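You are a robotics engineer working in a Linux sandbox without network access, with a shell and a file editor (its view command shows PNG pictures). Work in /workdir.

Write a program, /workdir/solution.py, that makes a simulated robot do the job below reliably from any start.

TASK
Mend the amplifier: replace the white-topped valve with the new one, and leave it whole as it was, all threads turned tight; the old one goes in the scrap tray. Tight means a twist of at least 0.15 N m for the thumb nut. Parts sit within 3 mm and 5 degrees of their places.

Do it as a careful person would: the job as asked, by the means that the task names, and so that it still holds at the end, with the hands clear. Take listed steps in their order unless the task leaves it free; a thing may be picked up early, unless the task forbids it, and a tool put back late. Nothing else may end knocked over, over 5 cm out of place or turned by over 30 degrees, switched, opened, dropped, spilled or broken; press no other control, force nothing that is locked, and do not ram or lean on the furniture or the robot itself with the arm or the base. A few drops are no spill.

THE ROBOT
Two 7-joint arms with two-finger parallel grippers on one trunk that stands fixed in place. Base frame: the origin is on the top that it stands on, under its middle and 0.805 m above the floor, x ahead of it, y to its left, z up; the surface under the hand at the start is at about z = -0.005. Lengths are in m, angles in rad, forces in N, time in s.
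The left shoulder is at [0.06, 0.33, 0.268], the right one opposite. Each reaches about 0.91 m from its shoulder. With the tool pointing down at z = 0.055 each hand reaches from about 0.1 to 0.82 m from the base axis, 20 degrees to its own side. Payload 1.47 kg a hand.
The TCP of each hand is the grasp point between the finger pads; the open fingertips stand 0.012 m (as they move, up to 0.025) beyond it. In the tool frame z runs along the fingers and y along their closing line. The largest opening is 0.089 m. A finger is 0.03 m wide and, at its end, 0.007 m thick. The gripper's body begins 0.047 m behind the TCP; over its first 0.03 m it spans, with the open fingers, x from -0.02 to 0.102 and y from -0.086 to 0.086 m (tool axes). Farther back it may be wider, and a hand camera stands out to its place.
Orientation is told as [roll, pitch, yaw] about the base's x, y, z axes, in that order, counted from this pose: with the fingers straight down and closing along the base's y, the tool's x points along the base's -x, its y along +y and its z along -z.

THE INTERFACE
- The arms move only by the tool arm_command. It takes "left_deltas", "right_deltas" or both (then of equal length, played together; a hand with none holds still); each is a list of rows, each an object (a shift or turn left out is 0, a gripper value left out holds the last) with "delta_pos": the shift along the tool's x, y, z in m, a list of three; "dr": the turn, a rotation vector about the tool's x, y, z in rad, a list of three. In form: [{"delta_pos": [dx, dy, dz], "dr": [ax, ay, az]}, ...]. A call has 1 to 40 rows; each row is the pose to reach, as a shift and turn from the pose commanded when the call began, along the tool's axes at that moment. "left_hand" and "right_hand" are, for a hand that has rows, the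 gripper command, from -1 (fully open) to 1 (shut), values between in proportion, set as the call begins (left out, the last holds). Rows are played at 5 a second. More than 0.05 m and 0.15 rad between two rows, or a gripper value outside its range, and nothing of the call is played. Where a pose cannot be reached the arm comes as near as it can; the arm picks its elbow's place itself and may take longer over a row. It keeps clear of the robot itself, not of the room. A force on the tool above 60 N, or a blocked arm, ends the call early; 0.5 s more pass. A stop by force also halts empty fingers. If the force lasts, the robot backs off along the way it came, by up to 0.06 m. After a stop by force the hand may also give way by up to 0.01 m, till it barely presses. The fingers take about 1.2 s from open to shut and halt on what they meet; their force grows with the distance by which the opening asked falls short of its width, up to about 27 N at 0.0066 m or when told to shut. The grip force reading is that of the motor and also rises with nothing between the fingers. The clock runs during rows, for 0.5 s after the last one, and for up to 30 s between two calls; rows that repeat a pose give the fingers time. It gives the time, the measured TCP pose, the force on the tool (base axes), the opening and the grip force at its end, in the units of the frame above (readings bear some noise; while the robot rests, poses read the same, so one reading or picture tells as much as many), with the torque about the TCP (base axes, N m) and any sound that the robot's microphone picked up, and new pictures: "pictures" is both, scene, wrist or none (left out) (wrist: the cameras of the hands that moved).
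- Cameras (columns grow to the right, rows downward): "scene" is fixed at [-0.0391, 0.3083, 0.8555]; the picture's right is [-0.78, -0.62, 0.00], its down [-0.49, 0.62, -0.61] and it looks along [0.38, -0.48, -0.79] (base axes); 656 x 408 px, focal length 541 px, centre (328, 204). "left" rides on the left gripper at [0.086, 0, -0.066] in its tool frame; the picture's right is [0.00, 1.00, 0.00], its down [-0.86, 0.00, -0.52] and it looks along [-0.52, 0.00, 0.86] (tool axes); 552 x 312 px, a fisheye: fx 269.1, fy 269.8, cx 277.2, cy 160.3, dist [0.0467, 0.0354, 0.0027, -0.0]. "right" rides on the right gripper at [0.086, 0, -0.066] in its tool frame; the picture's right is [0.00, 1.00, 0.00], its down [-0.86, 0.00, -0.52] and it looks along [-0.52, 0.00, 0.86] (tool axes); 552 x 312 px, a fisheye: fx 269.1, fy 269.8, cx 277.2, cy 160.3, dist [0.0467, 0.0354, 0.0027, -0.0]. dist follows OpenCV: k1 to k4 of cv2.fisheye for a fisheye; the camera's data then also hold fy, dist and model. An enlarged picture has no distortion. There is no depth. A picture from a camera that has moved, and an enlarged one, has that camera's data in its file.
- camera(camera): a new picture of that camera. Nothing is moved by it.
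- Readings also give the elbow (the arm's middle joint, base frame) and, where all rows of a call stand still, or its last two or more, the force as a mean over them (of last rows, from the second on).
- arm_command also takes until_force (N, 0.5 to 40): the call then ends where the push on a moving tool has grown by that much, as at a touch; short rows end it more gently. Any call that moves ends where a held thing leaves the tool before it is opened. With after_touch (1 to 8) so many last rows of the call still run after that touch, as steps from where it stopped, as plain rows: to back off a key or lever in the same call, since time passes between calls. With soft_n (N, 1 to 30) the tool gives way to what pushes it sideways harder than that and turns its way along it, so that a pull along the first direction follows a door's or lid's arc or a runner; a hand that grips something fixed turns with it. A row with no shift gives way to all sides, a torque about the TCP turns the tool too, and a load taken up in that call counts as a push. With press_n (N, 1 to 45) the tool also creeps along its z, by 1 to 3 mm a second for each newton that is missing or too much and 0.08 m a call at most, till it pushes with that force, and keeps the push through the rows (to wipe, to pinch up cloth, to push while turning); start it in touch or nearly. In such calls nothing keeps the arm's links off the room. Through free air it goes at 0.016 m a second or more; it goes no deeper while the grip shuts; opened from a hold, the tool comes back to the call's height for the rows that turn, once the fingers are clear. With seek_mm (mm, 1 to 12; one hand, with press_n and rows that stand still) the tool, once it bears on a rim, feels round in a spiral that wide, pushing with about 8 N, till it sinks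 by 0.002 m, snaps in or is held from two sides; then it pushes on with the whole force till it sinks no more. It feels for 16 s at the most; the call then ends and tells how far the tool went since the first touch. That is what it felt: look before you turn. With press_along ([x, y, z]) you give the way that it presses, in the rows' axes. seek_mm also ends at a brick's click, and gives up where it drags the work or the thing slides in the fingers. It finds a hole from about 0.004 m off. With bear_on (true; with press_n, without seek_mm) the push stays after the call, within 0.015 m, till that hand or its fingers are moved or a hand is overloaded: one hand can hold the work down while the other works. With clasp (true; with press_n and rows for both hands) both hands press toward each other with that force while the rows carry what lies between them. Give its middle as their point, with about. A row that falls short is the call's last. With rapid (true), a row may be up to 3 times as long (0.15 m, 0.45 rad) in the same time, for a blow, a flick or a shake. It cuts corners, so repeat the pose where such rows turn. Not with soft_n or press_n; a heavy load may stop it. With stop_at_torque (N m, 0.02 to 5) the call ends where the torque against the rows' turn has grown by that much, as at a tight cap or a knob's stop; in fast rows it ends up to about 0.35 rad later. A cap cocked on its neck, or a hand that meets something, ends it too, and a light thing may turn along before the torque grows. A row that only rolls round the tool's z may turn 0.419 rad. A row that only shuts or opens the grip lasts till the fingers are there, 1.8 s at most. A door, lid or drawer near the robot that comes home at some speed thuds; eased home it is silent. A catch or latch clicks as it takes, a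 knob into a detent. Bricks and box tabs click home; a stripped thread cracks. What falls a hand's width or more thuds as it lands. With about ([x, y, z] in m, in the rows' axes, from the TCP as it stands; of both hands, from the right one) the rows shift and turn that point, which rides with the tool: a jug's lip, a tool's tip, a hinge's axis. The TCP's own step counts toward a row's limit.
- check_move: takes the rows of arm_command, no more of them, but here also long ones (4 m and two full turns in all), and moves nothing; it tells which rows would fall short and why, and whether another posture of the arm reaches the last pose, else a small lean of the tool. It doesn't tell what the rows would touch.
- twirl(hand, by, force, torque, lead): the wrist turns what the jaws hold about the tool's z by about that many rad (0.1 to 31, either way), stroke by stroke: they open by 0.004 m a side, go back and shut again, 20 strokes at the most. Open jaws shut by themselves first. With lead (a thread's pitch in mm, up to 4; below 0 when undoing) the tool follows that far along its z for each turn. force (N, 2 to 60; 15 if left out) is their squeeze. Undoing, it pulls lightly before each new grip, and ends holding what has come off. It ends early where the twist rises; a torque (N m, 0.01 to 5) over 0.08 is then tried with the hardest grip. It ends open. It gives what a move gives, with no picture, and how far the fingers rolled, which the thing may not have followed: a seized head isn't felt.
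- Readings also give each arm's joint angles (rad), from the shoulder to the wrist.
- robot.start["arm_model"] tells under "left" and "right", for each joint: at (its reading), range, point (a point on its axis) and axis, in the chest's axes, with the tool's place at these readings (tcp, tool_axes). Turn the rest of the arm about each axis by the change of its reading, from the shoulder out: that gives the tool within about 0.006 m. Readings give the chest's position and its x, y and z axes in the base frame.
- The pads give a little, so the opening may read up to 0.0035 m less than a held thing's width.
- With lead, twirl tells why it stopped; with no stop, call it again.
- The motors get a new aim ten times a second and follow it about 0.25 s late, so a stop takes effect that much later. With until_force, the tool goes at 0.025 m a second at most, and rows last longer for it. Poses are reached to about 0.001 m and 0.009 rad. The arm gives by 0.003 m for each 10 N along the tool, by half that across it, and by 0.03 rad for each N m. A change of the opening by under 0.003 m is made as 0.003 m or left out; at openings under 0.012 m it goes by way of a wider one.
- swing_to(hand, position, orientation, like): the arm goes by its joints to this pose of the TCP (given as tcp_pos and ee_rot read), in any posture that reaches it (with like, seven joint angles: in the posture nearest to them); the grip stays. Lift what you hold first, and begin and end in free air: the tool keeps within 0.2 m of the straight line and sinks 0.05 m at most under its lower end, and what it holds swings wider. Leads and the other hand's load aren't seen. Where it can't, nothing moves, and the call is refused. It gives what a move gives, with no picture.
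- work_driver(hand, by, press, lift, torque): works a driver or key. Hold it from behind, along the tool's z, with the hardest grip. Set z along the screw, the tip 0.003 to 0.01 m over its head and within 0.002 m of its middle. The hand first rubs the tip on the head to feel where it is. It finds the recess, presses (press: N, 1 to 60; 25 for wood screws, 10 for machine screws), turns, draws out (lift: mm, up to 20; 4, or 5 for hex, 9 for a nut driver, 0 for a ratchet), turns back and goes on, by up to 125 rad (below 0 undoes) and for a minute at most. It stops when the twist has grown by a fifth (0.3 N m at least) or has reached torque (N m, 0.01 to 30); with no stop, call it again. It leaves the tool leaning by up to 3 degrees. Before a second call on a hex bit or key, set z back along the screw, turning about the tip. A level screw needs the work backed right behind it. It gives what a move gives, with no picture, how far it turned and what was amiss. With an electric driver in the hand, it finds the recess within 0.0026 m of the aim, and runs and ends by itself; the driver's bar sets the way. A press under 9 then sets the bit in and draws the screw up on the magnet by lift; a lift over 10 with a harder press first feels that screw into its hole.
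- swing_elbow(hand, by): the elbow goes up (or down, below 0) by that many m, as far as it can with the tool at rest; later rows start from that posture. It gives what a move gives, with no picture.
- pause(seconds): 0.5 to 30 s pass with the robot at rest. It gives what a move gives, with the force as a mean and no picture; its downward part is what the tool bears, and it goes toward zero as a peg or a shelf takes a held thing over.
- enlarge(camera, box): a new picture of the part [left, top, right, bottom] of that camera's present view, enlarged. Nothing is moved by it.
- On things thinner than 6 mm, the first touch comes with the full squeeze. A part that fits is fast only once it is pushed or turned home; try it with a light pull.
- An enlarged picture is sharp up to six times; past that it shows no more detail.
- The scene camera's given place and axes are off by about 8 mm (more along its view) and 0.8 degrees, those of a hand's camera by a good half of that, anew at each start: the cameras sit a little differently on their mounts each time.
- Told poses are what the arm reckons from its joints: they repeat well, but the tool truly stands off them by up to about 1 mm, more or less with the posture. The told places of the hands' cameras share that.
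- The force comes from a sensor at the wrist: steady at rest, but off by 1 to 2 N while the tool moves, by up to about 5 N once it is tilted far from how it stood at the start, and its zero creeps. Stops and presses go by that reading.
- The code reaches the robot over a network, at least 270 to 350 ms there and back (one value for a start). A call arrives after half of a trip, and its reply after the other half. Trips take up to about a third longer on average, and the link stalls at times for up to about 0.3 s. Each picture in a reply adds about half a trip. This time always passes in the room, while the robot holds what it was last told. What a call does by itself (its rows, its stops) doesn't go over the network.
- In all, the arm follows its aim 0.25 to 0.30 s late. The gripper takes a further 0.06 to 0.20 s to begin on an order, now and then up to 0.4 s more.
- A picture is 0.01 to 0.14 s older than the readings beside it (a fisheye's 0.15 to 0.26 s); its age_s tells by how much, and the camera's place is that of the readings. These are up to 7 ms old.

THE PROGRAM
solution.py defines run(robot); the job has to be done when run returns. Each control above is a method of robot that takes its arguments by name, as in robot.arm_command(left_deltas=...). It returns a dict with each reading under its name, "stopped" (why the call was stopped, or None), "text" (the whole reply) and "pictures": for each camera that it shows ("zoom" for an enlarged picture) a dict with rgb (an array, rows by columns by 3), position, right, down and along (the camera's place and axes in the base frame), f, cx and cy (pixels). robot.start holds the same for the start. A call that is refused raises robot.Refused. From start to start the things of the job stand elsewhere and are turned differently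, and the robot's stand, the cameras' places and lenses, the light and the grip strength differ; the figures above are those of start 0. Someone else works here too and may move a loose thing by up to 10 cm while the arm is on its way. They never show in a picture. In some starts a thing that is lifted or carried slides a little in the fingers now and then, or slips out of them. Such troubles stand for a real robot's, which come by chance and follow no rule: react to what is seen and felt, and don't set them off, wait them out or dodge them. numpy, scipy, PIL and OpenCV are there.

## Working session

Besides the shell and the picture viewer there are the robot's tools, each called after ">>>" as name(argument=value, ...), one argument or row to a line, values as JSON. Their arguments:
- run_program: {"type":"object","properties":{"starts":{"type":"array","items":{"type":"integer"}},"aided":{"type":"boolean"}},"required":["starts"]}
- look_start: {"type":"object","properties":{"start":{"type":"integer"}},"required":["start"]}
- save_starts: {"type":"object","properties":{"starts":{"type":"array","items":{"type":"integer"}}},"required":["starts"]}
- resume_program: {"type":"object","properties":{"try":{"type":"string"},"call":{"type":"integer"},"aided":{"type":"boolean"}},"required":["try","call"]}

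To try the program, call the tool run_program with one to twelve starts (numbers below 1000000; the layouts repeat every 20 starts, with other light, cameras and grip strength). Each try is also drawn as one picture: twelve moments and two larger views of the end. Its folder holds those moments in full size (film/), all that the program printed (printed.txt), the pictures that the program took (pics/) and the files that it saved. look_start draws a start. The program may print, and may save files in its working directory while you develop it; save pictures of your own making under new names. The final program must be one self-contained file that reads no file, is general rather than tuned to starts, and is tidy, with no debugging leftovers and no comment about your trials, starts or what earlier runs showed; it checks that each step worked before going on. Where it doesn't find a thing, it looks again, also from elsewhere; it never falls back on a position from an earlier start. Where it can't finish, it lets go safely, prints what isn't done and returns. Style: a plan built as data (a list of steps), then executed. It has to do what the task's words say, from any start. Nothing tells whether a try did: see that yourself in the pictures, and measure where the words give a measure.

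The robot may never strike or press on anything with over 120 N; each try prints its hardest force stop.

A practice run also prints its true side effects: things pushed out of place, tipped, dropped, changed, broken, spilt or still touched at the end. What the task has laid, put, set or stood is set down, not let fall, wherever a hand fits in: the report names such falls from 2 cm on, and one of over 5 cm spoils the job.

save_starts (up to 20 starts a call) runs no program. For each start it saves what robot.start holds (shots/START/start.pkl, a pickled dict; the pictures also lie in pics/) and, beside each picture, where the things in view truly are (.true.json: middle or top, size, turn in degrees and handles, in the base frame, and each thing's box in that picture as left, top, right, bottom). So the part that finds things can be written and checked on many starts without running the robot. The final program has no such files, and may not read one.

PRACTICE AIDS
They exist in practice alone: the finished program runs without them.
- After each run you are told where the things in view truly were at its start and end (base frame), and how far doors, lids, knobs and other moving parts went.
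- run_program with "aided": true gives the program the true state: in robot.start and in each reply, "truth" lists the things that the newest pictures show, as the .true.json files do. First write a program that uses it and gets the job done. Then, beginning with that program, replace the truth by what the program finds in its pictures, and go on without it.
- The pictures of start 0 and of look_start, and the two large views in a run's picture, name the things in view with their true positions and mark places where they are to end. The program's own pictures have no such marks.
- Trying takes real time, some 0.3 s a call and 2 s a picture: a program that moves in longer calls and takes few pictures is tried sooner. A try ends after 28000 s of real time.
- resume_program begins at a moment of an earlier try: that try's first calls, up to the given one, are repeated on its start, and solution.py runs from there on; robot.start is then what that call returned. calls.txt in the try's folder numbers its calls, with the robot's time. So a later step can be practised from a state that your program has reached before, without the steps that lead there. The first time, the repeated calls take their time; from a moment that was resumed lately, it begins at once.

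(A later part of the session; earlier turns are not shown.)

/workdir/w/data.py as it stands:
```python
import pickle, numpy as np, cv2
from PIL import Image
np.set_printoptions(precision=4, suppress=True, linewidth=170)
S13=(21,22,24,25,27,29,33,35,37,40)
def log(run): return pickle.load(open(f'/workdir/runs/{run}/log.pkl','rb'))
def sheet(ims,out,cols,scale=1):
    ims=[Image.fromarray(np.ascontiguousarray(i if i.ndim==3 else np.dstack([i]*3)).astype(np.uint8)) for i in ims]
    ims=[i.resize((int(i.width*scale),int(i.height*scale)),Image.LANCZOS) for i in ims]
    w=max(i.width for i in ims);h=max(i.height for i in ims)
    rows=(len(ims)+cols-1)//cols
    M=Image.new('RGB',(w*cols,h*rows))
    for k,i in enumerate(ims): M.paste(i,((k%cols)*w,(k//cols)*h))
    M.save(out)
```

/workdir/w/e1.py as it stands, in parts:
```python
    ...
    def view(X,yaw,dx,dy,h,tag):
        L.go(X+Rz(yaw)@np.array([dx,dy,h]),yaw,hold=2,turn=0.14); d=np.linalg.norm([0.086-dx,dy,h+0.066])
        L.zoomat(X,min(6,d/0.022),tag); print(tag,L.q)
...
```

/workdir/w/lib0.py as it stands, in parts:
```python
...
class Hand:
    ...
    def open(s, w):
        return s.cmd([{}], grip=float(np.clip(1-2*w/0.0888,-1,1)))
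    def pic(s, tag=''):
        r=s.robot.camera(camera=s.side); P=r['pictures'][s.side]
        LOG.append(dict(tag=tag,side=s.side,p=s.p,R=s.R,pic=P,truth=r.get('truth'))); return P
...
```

View /workdir/w/a.png

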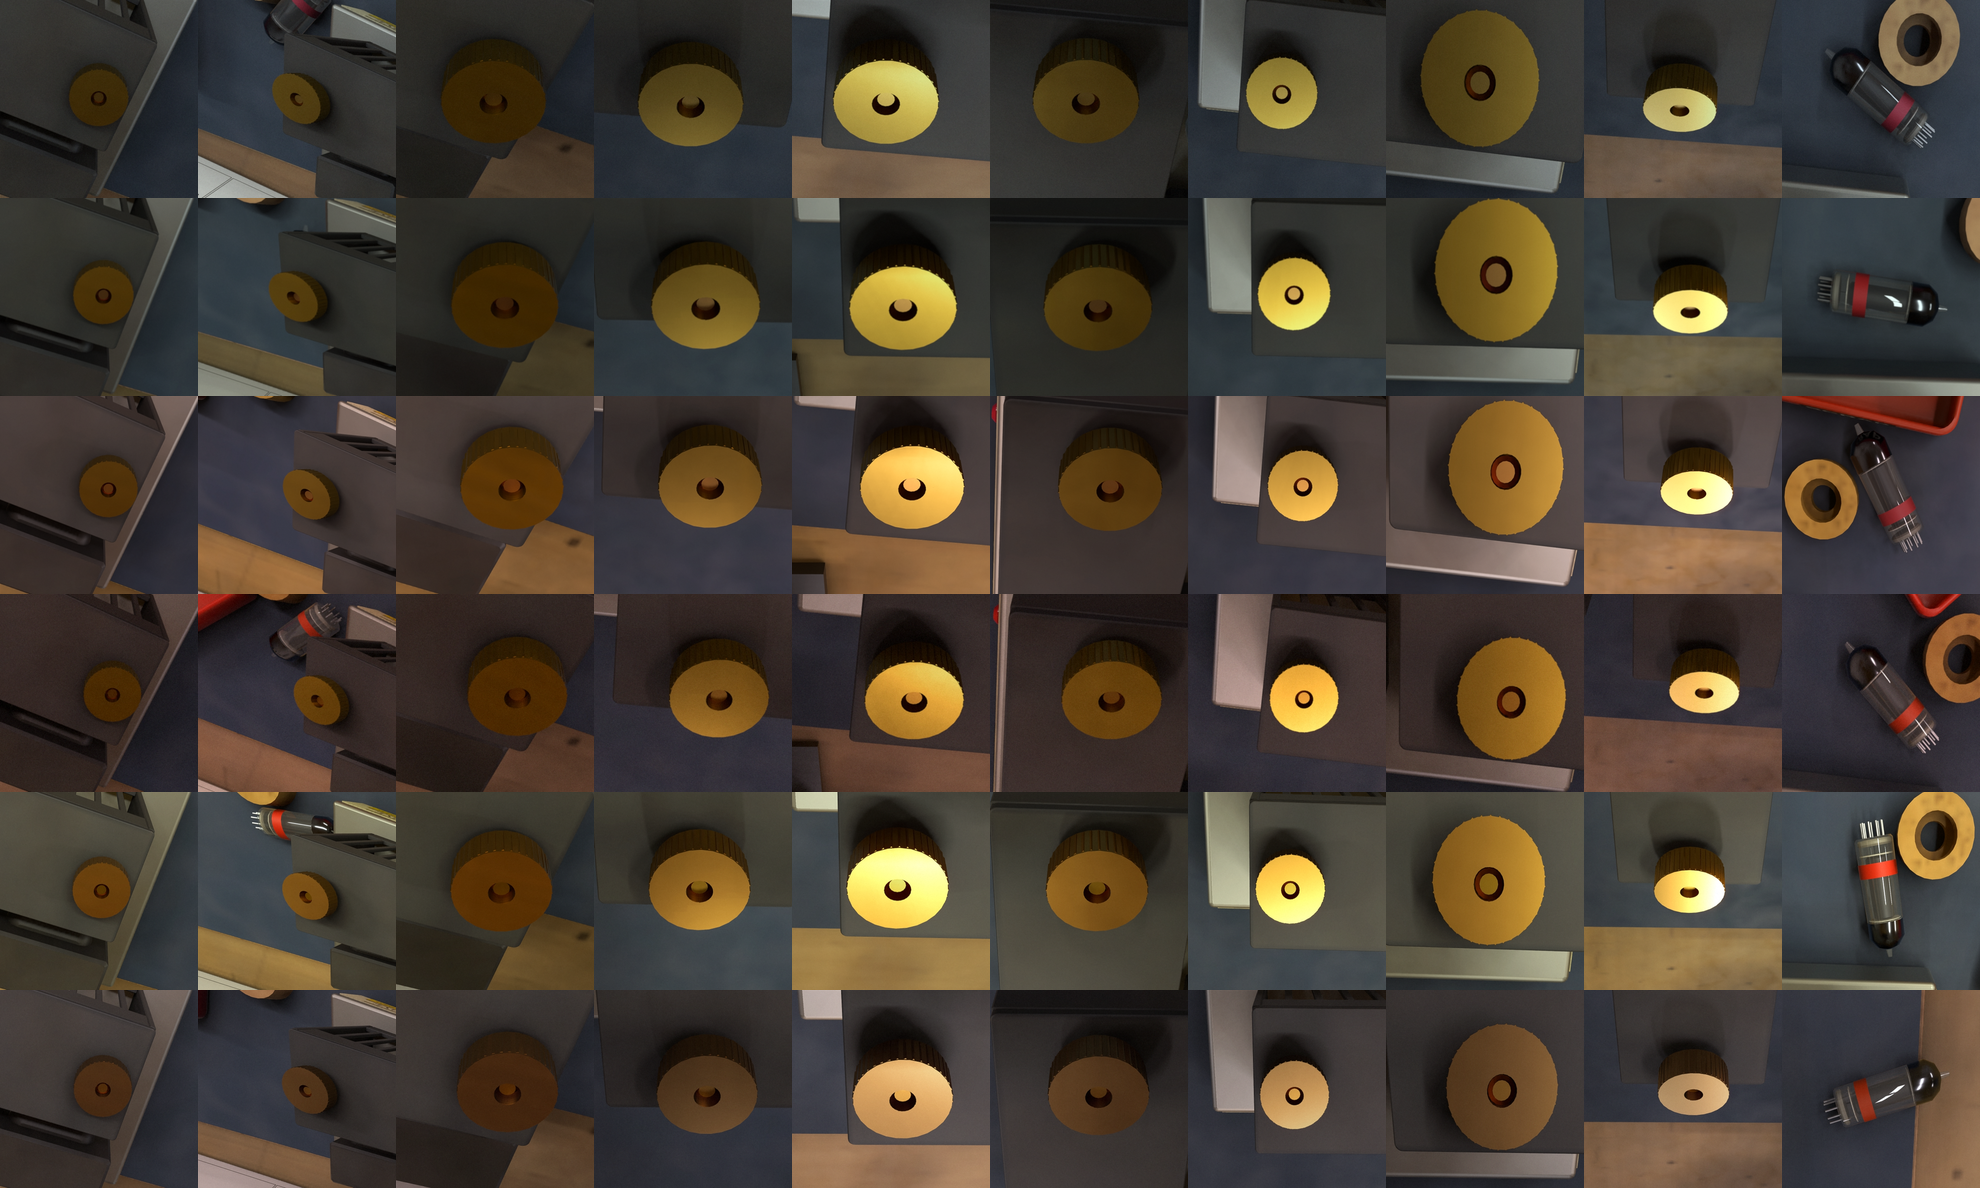

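```bash
cd /workdir/w && python3 -c "
from data import *
from scipy.spatial.transform import Rotation as Rot
for s in (21,22,25,40):
    L=log(f'013_start{s}')
    for e in (L[0],L[6],L[8],L[12]):
        P=e['pic']; Rc=np.array([P['right'],P['down'],P['along']]).T
        print(s,e['R'].T@(np.array(P['position'])-e['p']), Rot.from_matrix(e['R'].T@Rc).as_rotvec(), P['position'],P['right'],P['f'],P.get('fy'),P.get('dist'))
    print(L[16], [t for t in L[0]['truth'] if 'nut' in t['name']])
import pickle
st=pickle.load(open('/workdir/shots/0/start.pkl','rb')); print(st.keys()); print(st['arm_model']['left'])
"
```

```text
21 [ 0.0864 -0.001  -0.0654] [-0.4248 -0.4252  1.5276] [0.1335 0.0289 0.4045] [-0.001   1.      0.0015] 269.1 269.8 [ 0.0467  0.0354  0.0027 -0.    ]
21 [ 0.0866 -0.0013 -0.0654] [-0.4271 -0.4264  1.5274] [0.2603 0.0785 0.2617] [-0.2965  0.955  -0.0018] 1581.0 None None
21 [ 0.0868 -0.0014 -0.0648] [-0.4252 -0.4262  1.5277] [0.4307 0.1071 0.2621] [ 0.0022 -1.      0.0011] 1583.0 None None
21 [ 0.0868 -0.0012 -0.0651] [-0.4253 -0.4259  1.5288] [0.3455 0.0979 0.261 ] [-1.     -0.0019  0.0067] 1213.1 None None
{'tag': 'touch', 'p': array([ 0.3264, -0.0574,  0.1753])} [{'name': 'thumb nut', 'centre': [0.344, 0.105, 0.145], 'size': [0.023, 0.023, 0.013], 'yaw': -96.0, 'tilt': 0, 'foot_top_z': [0.138, 0.151]}, {'name': 'thumb nut', 'centre': [0.326, -0.058, 0.145], 'size': [0.023, 0.023, 0.013], 'yaw': -96.0, 'tilt': 0, 'foot_top_z': [0.138, 0.151]}]
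22 [ 0.087 -0.001 -0.065] [-0.4258 -0.4247  1.5286] [0.1335 0.0298 0.4058] [-0.0002  1.      0.0007] 269.1 269.8 [ 0.0467  0.0354  0.0027 -0.    ]
22 [ 0.0869 -0.001  -0.0649] [-0.4263 -0.4249  1.5285] [0.2183 0.1775 0.2608] [-0.2958  0.9553 -0.0012] 1581.0 None None
22 [ 0.0869 -0.0013 -0.0649] [-0.4265 -0.4276  1.5274] [0.3893 0.2043 0.2607] [-0.005  -1.     -0.0059] 1583.0 None None
22 [ 0.0868 -0.0009 -0.0652] [-0.4265 -0.4267  1.5277] [0.303  0.1975 0.2604] [-1.     -0.0018  0.0057] 1213.1 None None
{'tag': 'touch', 'p': array([0.2961, 0.0399, 0.1766])} [{'name': 'thumb nut', 'centre': [0.302, 0.204, 0.144], 'size': [0.023, 0.023, 0.013], 'yaw': -92.0, 'tilt': 0, 'foot_top_z': [0.137, 0.15]}, {'name': 'thumb nut', 'centre': [0.297, 0.04, 0.145], 'size': [0.023, 0.023, 0.013], 'yaw': 117.0, 'tilt': 0, 'foot_top_z': [0.139, 0.152]}]
25 [ 0.0864 -0.0014 -0.0651] [-0.4246 -0.4253  1.5279] [0.1341 0.0282 0.4051] [-0.0037  1.     -0.0016] 269.1 269.8 [ 0.0467  0.0354  0.0027 -0.    ]
25 [ 0.0871 -0.0013 -0.0649] [-0.4258 -0.4248  1.5294] [0.2329 0.1915 0.2565] [-0.2921  0.9564 -0.0011] 1583.0 None None
25 [ 0.0868 -0.001  -0.0647] [-0.4271 -0.4277  1.5287] [0.4026 0.2195 0.2561] [ 0.001  -1.     -0.0042] 1583.0 None None
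25 [ 0.087  -0.0014 -0.0654] [-0.4269 -0.4252  1.5284] [0.3176 0.2118 0.2566] [-1.     -0.0036 -0.001 ] 1214.3 None None
{'tag': 'touch', 'p': array([0.2988, 0.055 , 0.1709])} [{'name': 'thumb nut', 'centre': [0.316, 0.218, 0.14], 'size': [0.023, 0.023, 0.013], 'yaw': -96.0, 'tilt': 0, 'foot_top_z': [0.133, 0.146]}, {'name': 'thumb nut', 'centre': [0.298, 0.055, 0.14], 'size': [0.023, 0.023, 0.013], 'yaw': -96.0, 'tilt': 0, 'foot_top_z': [0.133, 0.146]}]
40 [ 0.0862 -0.0005 -0.0651] [-0.4224 -0.4266  1.5285] [0.1332 0.0287 0.4054] [-0.0015  1.     -0.0006] 269.1 269.8 [ 0.0467  0.0354  0.0027 -0.    ]
40 [ 0.0868 -0.0013 -0.065 ] [-0.4245 -0.4256  1.5295] [0.2264 0.1182 0.2613] [-0.2965  0.955  -0.0004] 1583.0 None None
40 [ 0.087  -0.0014 -0.0647] [-0.4278 -0.4254  1.5285] [0.3959 0.1448 0.2622] [-0.0033 -1.      0.0015] 1583.0 None None
40 [ 0.0864 -0.0012 -0.0653] [-0.4247 -0.4248  1.5278] [0.3105 0.1372 0.2613] [-1.     -0.004  -0.0003] 1215.5 None None
{'tag': 'touch', 'p': array([ 0.3088, -0.0201,  0.1745])} [{'name': 'thumb nut', 'centre': [0.309, 0.144, 0.145], 'size': [0.023, 0.023, 0.013], 'yaw': 70.0, 'tilt': 0, 'foot_top_z': [0.138, 0.151]}, {'name': 'thumb nut', 'centre': [0.308, -0.02, 0.144], 'size': [0.023, 0.023, 0.013], 'yaw': -90.0, 'tilt': 0, 'foot_top_z': [0.138, 0.151]}]
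dict_keys(['stopped', 'text', 'clock', 'left_tcp_pos', 'left_ee_rot', 'left_ft_force', 'left_ft_torque', 'left_width', 'left_grip_force', 'left_joint angles', 'left_elbow', 'right_tcp_pos', 'right_ee_rot', 'right_ft_force', 'right_ft_torque', 'right_width', 'right_grip_force', 'right_joint angles', 'right_elbow', 'chest position', 'chest axes', 'pictures', 'arm_model'])
{'at': [0.97843, -0.4482, -0.32742, 1.94499, -0.13963, 1.62385, -2.46807], 'range': [[-3.05433, 3.05433], [-2.02458, 2.05949], [-3.05433, 3.05433], [-0.05236, 3.15905], [-3.05433, 3.05433], [-1.65806, 3.10669], [-3.05433, 3.05433]], 'point': [[0.06, 0.33, 0.0], [0.06, 0.33, 0.0], [-0.0109, 0.4353, 0.2641], [0.0281, 0.4076, 0.2856], [0.299, 0.2051, 0.3803], [0.299, 0.2051, 0.3803], [0.3583, 0.1577, 0.2833]], 'axis': [[0.0, 0.0, -1.0], [0.8296, 0.5584, 0.0], [0.242, -0.3595, -0.9012], [0.6237, 0.7691, -0.1393], [-0.7803, 0.6232, -0.0526], [0.6241, 0.7813, -0.0003], [0.0005, 0.0, 1.0]], 'slides': [False, False, False, False, False, False, False], 'tcp': [0.3582, 0.1577, 0.1335], 'tool_axes': [[-1.0, 0.0005, 0.0005], [0.0005, 1.0, 0.0], [-0.0005, 0.0, -1.0]]}
```

```bash
cd /workdir/w && cat > v0.py <<'E'
import numpy as np, cv2
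from scipy.optimize import least_squares
from scipy.spatial.transform import Rotation
UP=np.array([0,0,1.0])
def rot(v): return Rotation.from_rotvec(v).as_matrix()
def unit(v): return v/np.linalg.norm(v,axis=-1,keepdims=True)
def pose(R,p):
    T=np.eye(4); T[:3,:3]=R; T[:3,3]=p; return T
def twist(x): return pose(rot(x[3:]),x[:3])
def apply(T,X): return np.asarray(X)@T[:3,:3].T+T[:3,3]
MOUNT=pose(rot([-0.4258,-0.4258,1.5284]),[0.0868,-0.0012,-0.065])
def sample(img,uv):
    uv=np.asarray(uv,np.float32)
    return cv2.remap(img,uv[...,0],uv[...,1],cv2.INTER_LINEAR,borderMode=cv2.BORDER_REPLICATE)
class View:
    def __init__(s,pic,mount):
        s.pic=pic; s.mount=mount
        s.tool=pose(np.array([pic['right'],pic['down'],pic['along']]).T,pic['position'])@np.linalg.inv(MOUNT)
        s.rgb=np.asarray(pic['rgb'],np.float32)
        s.tone=np.log(cv2.GaussianBlur(s.rgb,(0,0),0.8)+25)
    @property
    def cam(s): return s.tool@s.mount
    def project(s,X):
        c=apply(np.linalg.inv(s.cam),X); P=s.pic
        if 'dist' in P:
            r=np.hypot(c[...,0],c[...,1])+1e-12; th=np.arctan2(r,c[...,2])
            k=th*np.polyval(list(P['dist'])[::-1]+[1],th**2)/r
        else: k=1/np.maximum(c[...,2],1e-4)
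        return np.stack([P['cx']-.5+P['f']*k*c[...,0],P['cy']-.5+P.get('fy',P['f'])*k*c[...,1]],-1)
    def inside(s,uv,m=2):
        h,w=s.rgb.shape[:2]
        return (uv[...,0]>m)&(uv[...,0]<w-1-m)&(uv[...,1]>m)&(uv[...,1]<h-1-m)
def circle(r,z=0,n=60,a0=0,a1=2*np.pi):
    a=np.linspace(a0,a1,n,endpoint=False); c,s=np.cos(a),np.sin(a)
    return np.stack([r*c,r*s,0*a+z,-s,c,0*a],1)
def edge_field(img,sigma,floor):
    g=cv2.GaussianBlur(img,(0,0),sigma); gy,gx=np.gradient(g,axis=(0,1))
    xx,yy,xy=(gx*gx).sum(2),(gy*gy).sum(2),(gx*gy).sum(2)
    return np.dstack([xx-yy,2*xy])/(xx+yy+(floor/sigma)**2)[...,None]
def match(view,outline,centre,reach,cell,angles=(0,),scales=(1,),floor=0.04):
    R=np.hypot(outline[:,0],outline[:,1]).max()*max(scales); k=int(R/cell)+2; n=int(reach/cell)
    a=np.arange(-n-k,n+k+1)*cell; X=centre+np.stack([*np.meshgrid(a,a),np.zeros((len(a),)*2)],-1)
    uv=view.project(X); px=np.linalg.norm(uv[n+k,n+k+1]-uv[n+k,n+k])
    F=edge_field(sample(cv2.GaussianBlur(view.tone,(0,0),max(0.3,px/2.5)),uv),1.0,floor)*view.inside(uv)[...,None]
    best=(-1,)
    for an in angles:
        for sc in scales:
            Q=rot(UP*an); p=np.round(outline[:,:3]@Q.T*sc/cell).astype(int)+k; t=outline[:,3:]@Q.T
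            K=np.zeros((2*k+1,2*k+1,2),np.float32)
            np.add.at(K,(p[:,1],p[:,0]),-np.stack([t[:,0]**2-t[:,1]**2,2*t[:,0]*t[:,1]],1)/len(p))
            S=cv2.matchTemplate(F.astype(np.float32),K,cv2.TM_CCORR)
            i,j=np.unravel_index(S.argmax(),S.shape)
            if S[i,j]>best[0]: best=(S[i,j],X[i+k,j+k],an,sc)
    sc,X,an,k=best; c=view.cam[:3,3]
    return sc,c+(X-c)/k,an
def trace(view,outline,T,reach):
    X=apply(T,outline[:,:3]); uv=view.project(X); t=unit(view.project(X+1e-4*outline[:,3:]@T[:3,:3].T)-uv); n=t[:,::-1]*[1,-1]
    d=np.arange(-reach-1,reach+1.01,0.5)
    prof=sum(sample(view.rgb,(uv+k*t)[:,None]+d[None,:,None]*n[:,None]) for k in (-3,-2,-1,0,1,2,3))/7
    g=np.linalg.norm(prof[:,4:]-prof[:,:-4],axis=2); d=d[2:-2]
    i=(g*np.exp(-0.5*(d/reach)**2)).argmax(1); r=np.arange(len(i))
    w=np.maximum(g-0.6*g[r,i][:,None],0)*(abs(d-d[i][:,None])<=2)+1e-9
    off=(w*d).sum(1)/w.sum(1)
    strength=g[r,i]/(np.linalg.norm(prof.mean(1),axis=1)+40)
    return uv+off[:,None]*n,n,np.clip(strength/0.05-0.4,0,1)*view.inside(uv,reach)
def fit(view,outline,place,x0,prior,reaches=(8,4,2.5)):
    x=np.array(x0,float)
    for reach in reaches:
        e,n,w=trace(view,outline,place(x),reach)
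        f=lambda y: ((view.project(apply(place(y),outline[:,:3]))-e)*n).sum(1)
        x=least_squares(lambda y: np.r_[w*f(y),(y-x0)/prior],x,loss='cauchy',f_scale=reach/3,x_scale=prior).x
    return x,np.mean(w*(abs(f(x))<1.5)),(e,n,w,f(x))
E
cat > t1.py <<'E'
from data import *; from v0 import *
import sys,time
RO,RI=0.0115,0.003
NUT=np.r_[circle(RO,n=72),circle(RI,n=30)]
ims=[]
for s in S13:
    L=log(f'013_start{s}'); T=L[0]['truth']
    N=sorted([np.array(t['centre'])+[0,0,0.0065] for t in T if t['name']=='thumb nut'],key=lambda c:-c[1])
    obs=[];t0=time.time()
    for e in L:
        if e['tag'] not in 'AB': continue
        k='AB'.index(e['tag']); v=View(e['pic'],MOUNT)
        sc,X,_=match(v,NUT,N[k],0.015,0.0003,scales=np.linspace(0.88,1.12,9))
        x,q,ed=fit(v,NUT,lambda x:pose(np.eye(3),x),X,np.array([.01]*3))
        obs.append((k,v,ed,x,sc,q))
        if s in(21,40):
            im=e['pic']['rgb'].copy()
            for u in v.project(x+NUT[:,:3]): cv2.circle(im,tuple(np.round(u).astype(int)),1,(0,255,0),-1)
            ims.append(im)
    print(s,'score',np.round([o[4] for o in obs],2),'q',np.round([o[5] for o in obs],2),round(time.time()-t0,1))
    def res(y,split=False):
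        out=[]; O=np.r_[circle(y[12],n=72),circle(y[13],n=30)][:,:3]
        for k,v,(e,n,w,f),*_ in obs:
            v.mount=MOUNT@twist(y[:6])
            d=np.linalg.norm(v.cam[:3,3]-N[k])
            out.append(w*(abs(f)<1.5)*((v.project(y[6+3*k:9+3*k]+O)-e)*n).sum(1)*d/1580*1000)
        return out if split else np.concatenate(out)
    y=least_squares(res,np.r_[np.zeros(6),N[0],N[1],RO,RI],x_scale=1e-3).x
    print('   mount',y[:6]*1000,'A',(y[6:9]-N[0])*1000,'B',(y[9:12]-N[1])*1000,'r',y[12:]*1000,'AB',np.linalg.norm((y[6:9]-y[9:12])[:2]).round(4),'touch',(L[16]['p'][2]-y[11]).round(4))
    print('   rms',np.round([np.sqrt((r**2).mean()*2) for r in res(y,True)],2))
sheet(ims,'a.png',8,0.45)
E
python3 t1.py
```

```text
21 score [0.91 0.87 0.8  0.88 0.9  0.87 0.98 0.86 0.97 0.97 0.96 0.88] q [0.94 0.98 0.92 0.97 0.97 0.97 1.   0.87 0.97 0.97 1.   0.96] 0.4
   mount [ 2.4634  3.5251  5.6734  2.8241 -2.0933  2.6141] A [0.0971 0.6752 4.0823] B [-0.3295  0.93    4.0281] r [11.9955  3.1952] AB 0.1638 touch 0.0198
   rms [0.12 0.09 0.16 0.14 0.21 0.15 0.14 0.06 0.1  0.19 0.11 0.1 ]
22 score [0.94 0.89 0.86 0.87 0.9  0.87 0.98 0.94 0.94 0.87 0.97 0.89] q [0.98 0.99 0.98 0.98 0.98 0.98 1.   1.   0.98 0.95 1.   1.  ] 0.4
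   mount [-1.3718 -9.7607 26.4214 -2.4409  3.3908  2.9333] A [ -0.4943  -0.2098 -17.7271] B [  0.1756  -0.2009 -17.4311] r [12.0387  3.1847] AB 0.164 touch 0.0425
   rms [0.14 0.07 0.08 0.11 0.05 0.26 0.2  0.06 0.11 0.16 0.17 0.1 ]
24 score [0.9  0.9  0.78 0.93 0.92 0.91 0.98 0.95 0.79 0.73 0.98 0.9 ] q [0.96 1.   0.94 1.   0.99 0.99 1.   1.   0.71 0.64 1.   1.  ] 0.4
   mount [ -5.7138 -41.2014  85.3695 -14.7679   3.051   -2.4086] A [  0.5707  -0.0205 -84.7663] B [  0.0948   0.1518 -84.8462] r [12.0063  3.1957] AB 0.1638 touch 0.1096
   rms [0.06 0.07 0.05 0.2  0.12 0.1  0.2  0.05 0.05 0.02 0.13 0.07]
25 score [0.93 0.89 0.82 0.88 0.89 0.88 0.98 0.89 0.97 0.97 0.94 0.87] q [0.96 1.   0.94 0.98 0.97 0.97 1.   0.94 0.96 0.96 1.   0.98] 0.4
   mount [-2.7782 -8.5438 25.5046  2.0464 -2.5085  0.5903] A [  0.1238  -0.3701 -23.2296] B [  1.0748  -0.6242 -22.7903] r [12.0102  3.2079] AB 0.1641 touch 0.0472
   rms [0.19 0.06 0.29 0.3  0.1  0.17 0.12 0.09 0.06 0.13 0.09 0.09]
27 score [0.89 0.88 0.79 0.84 0.92 0.93 0.98 0.91 0.97 0.97 0.97 0.76] q [0.96 1.   0.96 0.98 0.99 1.   1.   0.99 0.9  0.94 1.   0.96] 0.4
   mount [  3.554  -54.497   93.5555  -8.7222  -3.8813   0.7046] A [  -0.4293   -0.5525 -109.2977] B [   0.339     0.009  -109.3454] r [12.0031  3.2199] AB 0.1641 touch 0.1336
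   rms [0.07 0.04 0.06 0.13 0.1  0.07 0.22 0.06 0.01 0.03 0.04 0.04]
29 score [0.88 0.86 0.77 0.9  0.9  0.85 0.98 0.78 0.96 0.95 0.98 0.84] q [0.97 0.97 0.92 0.98 0.95 0.97 1.   0.88 0.98 0.99 1.   0.96] 0.4
   mount [ -0.6856 -46.4056  79.5829  -0.7499  -0.9546   1.2177] A [ -0.3461  -0.0741 -83.4868] B [ -0.3074   0.1244 -83.1252] r [12.0134  3.1903] AB 0.164 touch 0.1076
   rms [0.04 0.06 0.12 0.1  0.2  0.11 0.14 0.05 0.07 0.03 0.08 0.05]
33 score [0.92 0.9  0.84 0.93 0.95 0.91 0.99 0.97 0.98 0.98 0.97 0.95] q [0.99 0.98 0.96 1.   1.   0.99 1.   1.   1.   1.   1.   1.  ] 0.4
   mount [-4.1104 -1.4094  0.4891 -6.9726 -1.8466  0.6739] A [-0.4751 -0.3005  0.3283] B [-0.5241 -0.1587  0.6414] r [12.023   3.1962] AB 0.164 touch 0.0241
   rms [0.17 0.06 0.14 0.17 0.09 0.05 0.09 0.07 0.18 0.08 0.18 0.05]
35 score [0.94 0.93 0.84 0.94 0.94 0.92 0.98 0.95 0.97 0.98 0.95 0.95] q [0.97 1.   0.96 0.99 0.99 0.99 1.   0.87 0.93 0.96 1.   1.  ] 0.4
   mount [-0.556  -8.373  19.7982 -0.46    3.1136  6.9609] A [  0.3326   0.2697 -18.6759] B [  0.3535   0.6227 -18.9935] r [11.9919  3.2117] AB 0.1638 touch 0.0425
   rms [0.2  0.04 0.16 0.15 0.25 0.1  0.1  0.06 0.19 0.24 0.2  0.23]
37 score [0.88 0.9  0.82 0.92 0.93 0.93 0.97 0.81 0.98 0.98 0.99 0.91] q [0.94 1.   0.96 1.   0.99 1.   1.   0.91 0.95 0.97 1.   1.  ] 0.4
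   mount [  1.886  -48.0989  89.5643   3.218    1.2989   5.1164] A [  -0.8183   -0.3683 -106.1516] B [  -1.6261   -0.1661 -106.1136] r [11.9328  3.2116] AB 0.1639 touch 0.1301
   rms [0.23 0.08 0.21 0.33 0.31 0.16 0.28 0.03 0.04 0.08 0.07 0.07]
40 score [0.89 0.88 0.77 0.89 0.92 0.88 0.98 0.79 0.96 0.96 0.98 0.86] q [0.97 0.99 0.94 0.97 0.97 0.98 1.   0.93 0.92 0.96 1.   0.98] 0.4
   mount [ -1.8382   7.0478 -11.1769  -5.7872   4.3936  -3.6676] A [-0.929  -0.3053 16.186 ] B [-0.9227 -0.1657 17.1363] r [12.0049  3.2081] AB 0.1639 touch 0.0069
   rms [0.31 0.19 0.14 0.12 0.38 0.37 0.39 0.12 0.21 0.33 0.2  0.13]
```

```bash
cd /workdir/w && cat > t1.py <<'E'
from data import *; from v0 import *
import sys,time
RO,RI=0.012,0.0032
NUT=np.r_[circle(RO,n=72),circle(RI,n=30)]
for s in S13:
    L=log(f'013_start{s}'); T=L[0]['truth']
    N=sorted([np.array(t['centre'])+[0,0,0.0065] for t in T if t['name']=='thumb nut'],key=lambda c:-c[1])
    obs=[];t0=time.time()
    for e in L:
        if e['tag'] not in 'AB': continue
        k='AB'.index(e['tag']); v=View(e['pic'],MOUNT)
        sc,X,_=match(v,NUT,N[k],0.015,0.0003,scales=np.linspace(0.88,1.12,9))
        x,q,ed=fit(v,NUT,lambda x:pose(np.eye(3),x),X,np.array([.01]*3))
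        obs.append((k,v,ed,x,sc,q,e))
    def res(y,split=False,tilt=1):
        out=[]; O=NUT[:,:3]
        for k,v,(e,n,w,f),*_ in obs:
            v.mount=pose(rot(v.tool[:3,:3].T@y[12:15]*tilt),[0,0,0])@MOUNT@twist(y[:6])
            d=np.linalg.norm(v.cam[:3,3]-N[k])
            out.append(w*(abs(f)<1.5)*((v.project(y[6+3*k:9+3*k]+O)-e)*n).sum(1)*d/1580*1000)
        return out if split else np.r_[np.concatenate(out),(L[16]['p'][2]-0.0243-y[11])*1e4,y[12:15]*30]
    for tilt in (0,1):
        y=least_squares(res,np.r_[np.zeros(6),N[0],N[1],0,0,0],x_scale=1e-3,kwargs=dict(tilt=tilt)).x
        print(s,'mount',(y[:6]*1000).round(1),'A',((y[6:9]-N[0])*1000).round(1),'B',((y[9:12]-N[1])*1000).round(1),'tilt',(y[12:]*1000).round(1),'AB',np.linalg.norm((y[6:9]-y[9:12])[:2]).round(4),'rms',np.round([np.sqrt((r**2).mean()*2) for r in res(y,True,tilt)],2))
    print('     moved',[np.linalg.norm(o[1].tool[:3,3]-o[6]['p']).round(4)*1000 .__float__() for o in obs].__repr__().replace('np.float64',''))
E
python3 t1.py
```

```text
21 mount [ 2.4  1.2  9.6  2.8 -1.9  2.5] A [ 0.1  0.7 -0.5] B [-0.3  0.9 -0.5] tilt [0. 0. 0.] AB 0.1638 rms [0.12 0.08 0.16 0.16 0.21 0.15 0.15 0.06 0.1  0.17 0.1  0.08]
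21 mount [ 2.3  1.   9.6  2.  -1.1  0.8] A [-0.1  0.6 -0.6] B [-0.4  0.8 -0.5] tilt [-0.6  2.1 -1.3] AB 0.1638 rms [0.07 0.07 0.18 0.13 0.22 0.08 0.05 0.06 0.08 0.12 0.11 0.1 ]
     moved [(0.2), (0.3), (0.6), (0.3), (0.3), (0.1), (0.4), (0.4), (0.1), (0.5), (0.5), (0.4)]
22 mount [-1.3 -0.3 10.9 -2.3  3.   3.4] A [-0.5 -0.2  0.5] B [ 0.1 -0.2  0.8] tilt [0. 0. 0.] AB 0.164 rms [0.18 0.08 0.06 0.1  0.08 0.24 0.25 0.12 0.13 0.19 0.18 0.11]
22 mount [-0.8 -0.6 11.  -2.8 -0.2  9.3] A [-0.3 -0.4  0.1] B [ 0.3 -0.5  0.8] tilt [-2.  -1.8  6.4] AB 0.1642 rms [0.08 0.08 0.12 0.13 0.08 0.12 0.15 0.09 0.13 0.08 0.18 0.06]
     moved [(0.3), (0.3), (0.3), (0.3), (0.1), (0.3), (0.3), (0.3), (0.5), (0.4), (0.5), (0.4)]
24 mount [ -5.5   3.2  12.4 -13.6   2.6  -1.8] A [0.5 0.  0.5] B [-0.1  0.1  0.5] tilt [0. 0. 0.] AB 0.1638 rms [0.11 0.06 0.11 0.17 0.23 0.13 0.2  0.09 0.05 0.1  0.06 0.07]
24 mount [ -5.8   3.1  12.5 -13.8   4.2  -4.3] A [ 0.5 -0.   0.4] B [-0.1  0.1  0.5] tilt [-0.5 -0.3 -3. ] AB 0.1639 rms [0.12 0.07 0.11 0.18 0.22 0.12 0.18 0.1  0.06 0.12 0.06 0.09]
     moved [(0.2), (0.2), (0.3), (0.3), (0.0), (0.1), (0.3), (0.3), (0.5), (0.7), (0.8), (0.1)]
25 mount [-2.8  3.3  5.9  2.3 -2.2 -0. ] A [ 0.2 -0.4 -0.3] B [ 1.2 -0.6  0.1] tilt [0. 0. 0.] AB 0.1641 rms [0.17 0.06 0.31 0.35 0.06 0.19 0.1  0.1  0.08 0.18 0.05 0.12]
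25 mount [-2.4  3.6  5.7  3.4 -5.   4.5] A [ 0.2 -0.2 -0. ] B [ 1.2 -0.4  0.1] tilt [ 1.8 -1.2  4.8] AB 0.164 rms [0.08 0.07 0.34 0.3  0.08 0.15 0.07 0.07 0.06 0.15 0.06 0.1 ]
     moved [(0.1), (0.2), (0.4), (0.3), (0.2), (0.2), (0.3), (0.3), (0.5), (0.2), (0.3), (0.3)]
27 mount [ 4.   2.1  0.3 -8.7 -6.   2.4] A [-0.4 -0.4 -0.2] B [-0.   0.3 -0. ] tilt [0. 0. 0.] AB 0.1639 rms [0.11 0.1  0.12 0.14 0.13 0.1  0.17 0.13 0.2  0.38 0.09 0.27]
27 mount [ 3.8  2.2  0.2 -8.6 -4.3 -0.8] A [-0.5 -0.3 -0. ] B [-0.1  0.4 -0. ] tilt [ 0.7  1.1 -3.4] AB 0.1639 rms [0.15 0.09 0.14 0.16 0.12 0.06 0.18 0.11 0.2  0.33 0.09 0.25]
     moved [(0.3), (0.3), (0.4), (0.5), (0.5), (0.5), (0.4), (0.4), (0.4), (0.7), (0.7), (0.2)]
29 mount [-0.5 -3.4  8.3 -0.5 -1.5  1.2] A [-0.4  0.  -0.3] B [-0.4  0.2  0.2] tilt [0. 0. 0.] AB 0.164 rms [0.05 0.07 0.14 0.16 0.15 0.14 0.1  0.08 0.08 0.14 0.09 0.11]
29 mount [-0.3 -3.3  8.2 -0.4 -2.6  2.9] A [-0.4  0.1 -0.2] B [-0.5  0.3  0.2] tilt [0.5 0.6 2.1] AB 0.1639 rms [0.08 0.06 0.12 0.17 0.12 0.16 0.08 0.07 0.08 0.11 0.1  0.1 ]
     moved [(0.5), (0.4), (0.1), (0.1), (0.2), (0.4), (0.1), (0.1), (0.4), (0.3), (0.4), (0.2)]
33 mount [-4.1 -1.5  0.7 -6.9 -1.8  0.7] A [-0.5 -0.3  0.1] B [-0.5 -0.1  0.4] tilt [0. 0. 0.] AB 0.164 rms [0.17 0.07 0.12 0.16 0.09 0.05 0.1  0.07 0.19 0.09 0.17 0.06]
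33 mount [-3.7 -1.4  0.6 -6.5 -4.3  4.7] A [-0.5 -0.2  0.2] B [-0.5 -0.   0.4] tilt [ 0.8 -0.2  4.6] AB 0.1639 rms [0.13 0.07 0.11 0.17 0.1  0.06 0.09 0.06 0.2  0.08 0.16 0.05]
     moved [(0.2), (0.2), (0.2), (0.1), (0.5), (0.1), (0.2), (0.3), (0.2), (0.4), (0.5), (0.3)]
35 mount [-0.4  0.9  4.3 -0.5  2.   7.3] A [ 0.3  0.3 -0.7] B [ 0.3  0.5 -0.8] tilt [0. 0. 0.] AB 0.1639 rms [0.13 0.06 0.13 0.19 0.25 0.06 0.18 0.38 0.17 0.25 0.27 0.25]
35 mount [ 0.1  0.8  4.4 -0.5 -1.3 13.1] A [ 0.4  0.2 -0.8] B [ 0.4  0.4 -0.8] tilt [-0.6 -1.2  6.4] AB 0.1639 rms [0.11 0.05 0.11 0.18 0.2  0.11 0.12 0.4  0.19 0.23 0.26 0.27]
     moved [(0.3), (0.3), (0.4), (0.1), (0.3), (0.3), (0.1), (0.1), (0.5), (0.4), (0.5), (0.5)]
37 mount [ 1.7  6.1 -0.8  0.6  2.5  4.1] A [-0.8 -0.4 -0.7] B [-1.3  0.4 -0.3] tilt [0. 0. 0.] AB 0.1634 rms [0.26 0.15 0.22 0.16 0.26 0.33 0.35 0.09 0.1  0.27 0.31 0.17]
37 mount [ 1.6  6.8 -1.   3.1  3.3  2.9] A [-0.5 -0.1 -0.2] B [-1.   0.8 -0.3] tilt [ 3.2 -4.2 -2.9] AB 0.1632 rms [0.07 0.1  0.33 0.1  0.16 0.19 0.07 0.11 0.1  0.19 0.23 0.12]
     moved [(0.3), (0.3), (0.3), (0.2), (0.2), (0.3), (0.3), (0.3), (0.3), (0.6), (0.7), (0.4)]
40 mount [-1.9 -2.   3.8 -5.9  4.6 -3.8] A [-1.  -0.3 -1.3] B [-0.9 -0.2 -0.3] tilt [0. 0. 0.] AB 0.1638 rms [0.31 0.17 0.1  0.16 0.39 0.33 0.42 0.11 0.23 0.34 0.18 0.13]
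40 mount [-2.  -1.2  3.6 -2.6  5.  -4.3] A [-0.5 -0.  -0.7] B [-0.6  0.4 -0.3] tilt [ 4.  -5.6 -2.6] AB 0.1636 rms [0.07 0.09 0.22 0.18 0.21 0.19 0.07 0.1  0.07 0.14 0.1  0.06]
     moved [(0.5), (0.4), (0.2), (0.3), (0.3), (0.4), (0.2), (0.3), (0.4), (0.4), (0.4), (0.3)]
```

```bash
cd /workdir/w && cat >> v0.py <<'E'
NUT=np.r_[circle(0.012,n=72),circle(0.0032,n=30)]
def calib13(L):
    T=L[0]['truth']
    N=sorted([np.array(t['centre'])+[0,0,0.0065] for t in T if t['name']=='thumb nut'],key=lambda c:-c[1])
    obs=[]
    for e in L:
        if e['tag'] not in 'AB': continue
        k='AB'.index(e['tag']); v=View(e['pic'],MOUNT)
        sc,X,_=match(v,NUT,N[k],0.015,0.0003,scales=np.linspace(0.88,1.12,9))
        x,q,ed=fit(v,NUT,lambda x:pose(np.eye(3),x),X,np.array([.01]*3))
        obs.append((k,v,ed))
    def res(y):
        out=[]
        for k,v,(e,n,w,f) in obs:
            v.mount=MOUNT@twist(y[:6])
            d=np.linalg.norm(v.cam[:3,3]-N[k])
            out.append(w*(abs(f)<1.5)*((v.project(y[6+3*k:9+3*k]+NUT[:,:3])-e)*n).sum(1)*d/1580*1000)
        return np.r_[np.concatenate(out),(L[16]['p'][2]-0.0243-y[11])*1e4]
    y=least_squares(res,np.r_[np.zeros(6),N[0],N[1]],x_scale=1e-3).x
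    return MOUNT@twist(y[:6]),y[6:9],y[9:12]
def ortho(view,centre,half,cell,an=0):
    a=np.arange(-half[0],half[0],cell);b=np.arange(-half[1],half[1],cell)
    X=centre+np.stack([*np.meshgrid(a,b),np.zeros((len(b),len(a)))],-1)@rot(UP*an).T
    uv=view.project(X); return sample(view.rgb,uv)*view.inside(uv)[...,None],X
E
cat > t2.py <<'E'
from data import *; from v0 import *
import pickle
C={s:calib13(log(f'013_start{s}')) for s in S13}; pickle.dump(C,open('cal13.pkl','wb'))
ims=[]
for s in (22,25,35,37,40,27):
    L=log(f'013_start{s}'); e=L[17]; t=[t for t in e['truth'] if t['name']=='new valve'][0]; print(t)
    v=View(e['pic'],C[s][0]); im,X=ortho(v,np.array(t['centre']),(0.045,0.016),0.0001,np.radians(t['yaw']))
    im=np.clip(im*1.7,0,255).astype(np.uint8)
    for k in range(0,900,50): cv2.line(im,(k,0),(k,25 if k!=450 else 50),(0,255,0),1)
    for k in range(10,320,50): cv2.line(im,(0,k),(20,k),(0,255,0),1)
    ims.append(im)
sheet(ims,'a.png',2)
E
python3 t2.py
```

```text
{'name': 'new valve', 'centre': [0.318, -0.037, 0.014], 'size': [0.021, 0.021, 0.07], 'yaw': 82.0, 'tilt': 90, 'foot_top_z': [0.001, 0.027]}
{'name': 'new valve', 'centre': [0.215, -0.059, 0.01], 'size': [0.021, 0.021, 0.07], 'yaw': 27.0, 'tilt': 90, 'foot_top_z': [-0.003, 0.023]}Traceback (most recent call last):
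  File "/workdir/w/t2.py", line 6, in <module>
    L=log(f'013_start{s}'); e=L[17]; t=[t for t in e['truth'] if t['name']=='new valve'][0]; print(t)
                                       ~~~~~~~~~~~~~~~~~~~~~~~~~~~~~~~~~~~~~~~~~~~~~~~~~^^^
IndexError: list index out of range
```

View /workdir/w/a.png

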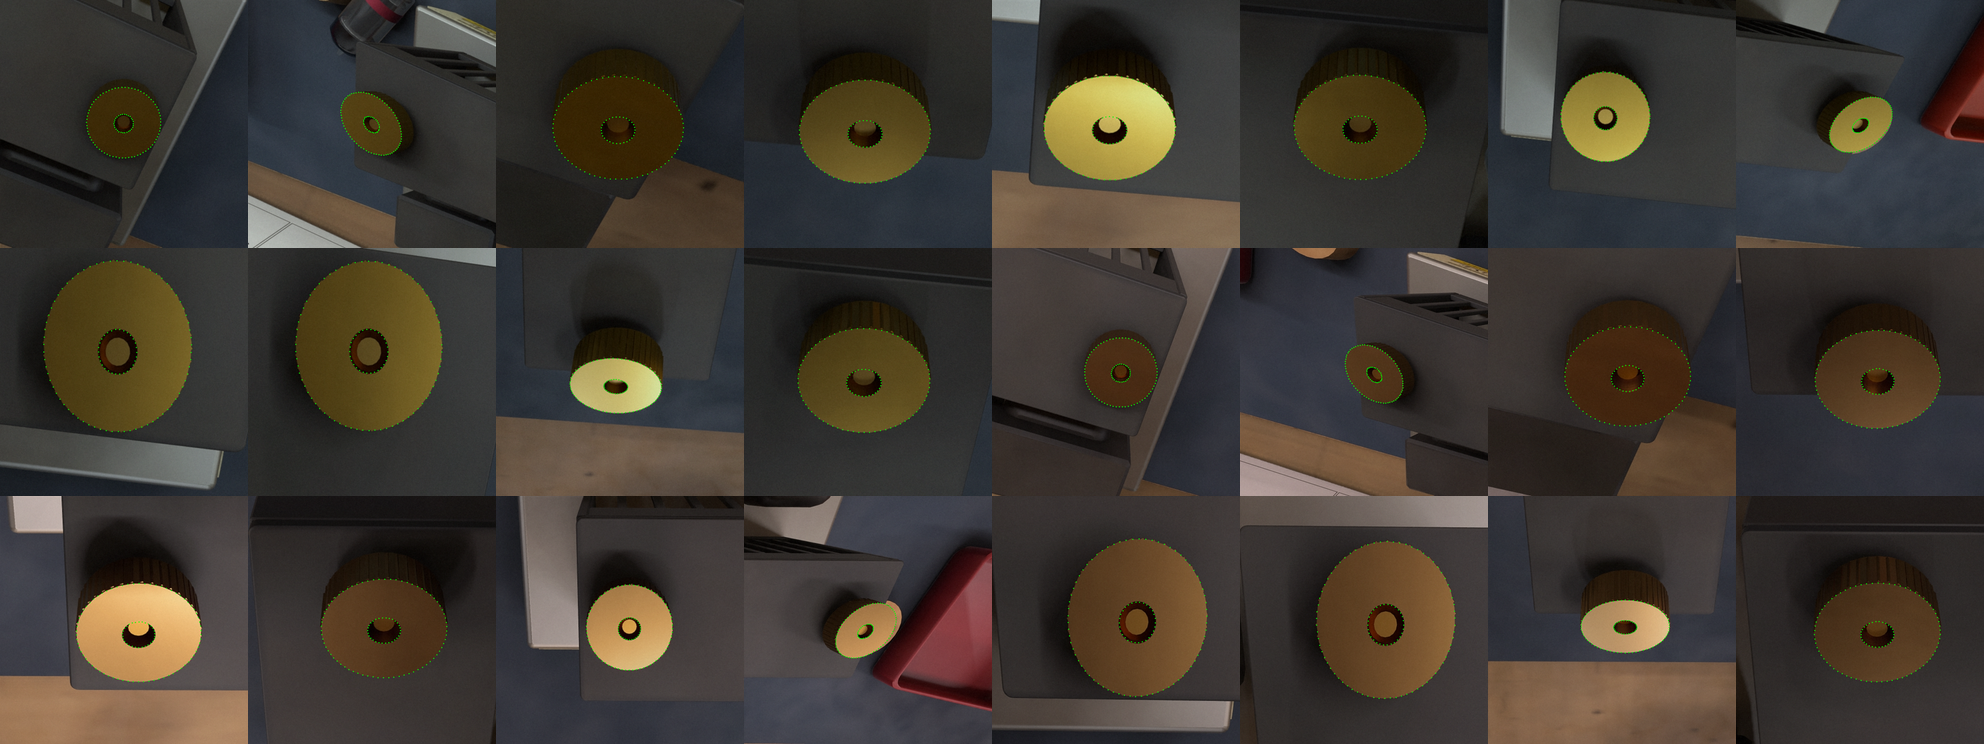

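```bash
cd /workdir/w && sed -i "s/for t in e\['truth'\] if/for t in e['truth']+L[0]['truth'] if/; s/; print(t)//" t2.py && python3 t2.py
```

```text
(no output)
```

View /workdir/w/a.png

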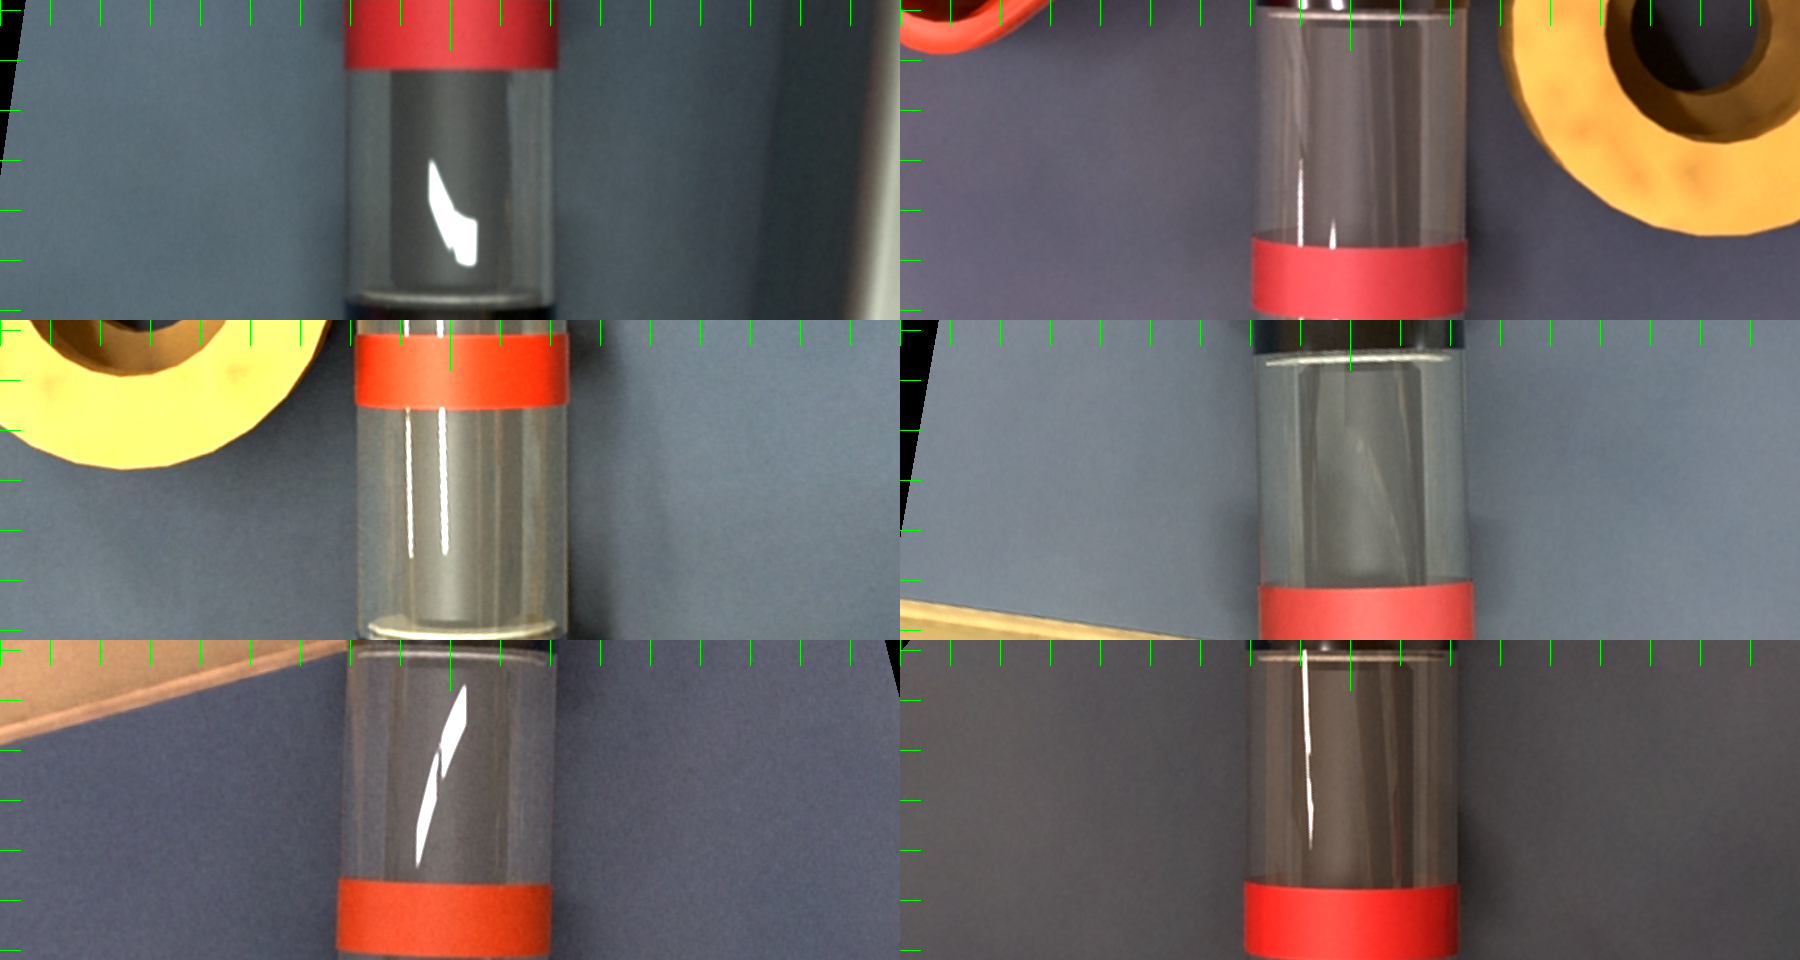

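```bash
cd /workdir/w && sed -i "s/np.radians(t\['yaw'\])/np.radians(t['yaw']+(90 if s in (22,35) else -90))/; s/(22,25,35,37,40,27)/(22,25,35,27)/" t2.py && python3 t2.py
```

```text
(no output)
```

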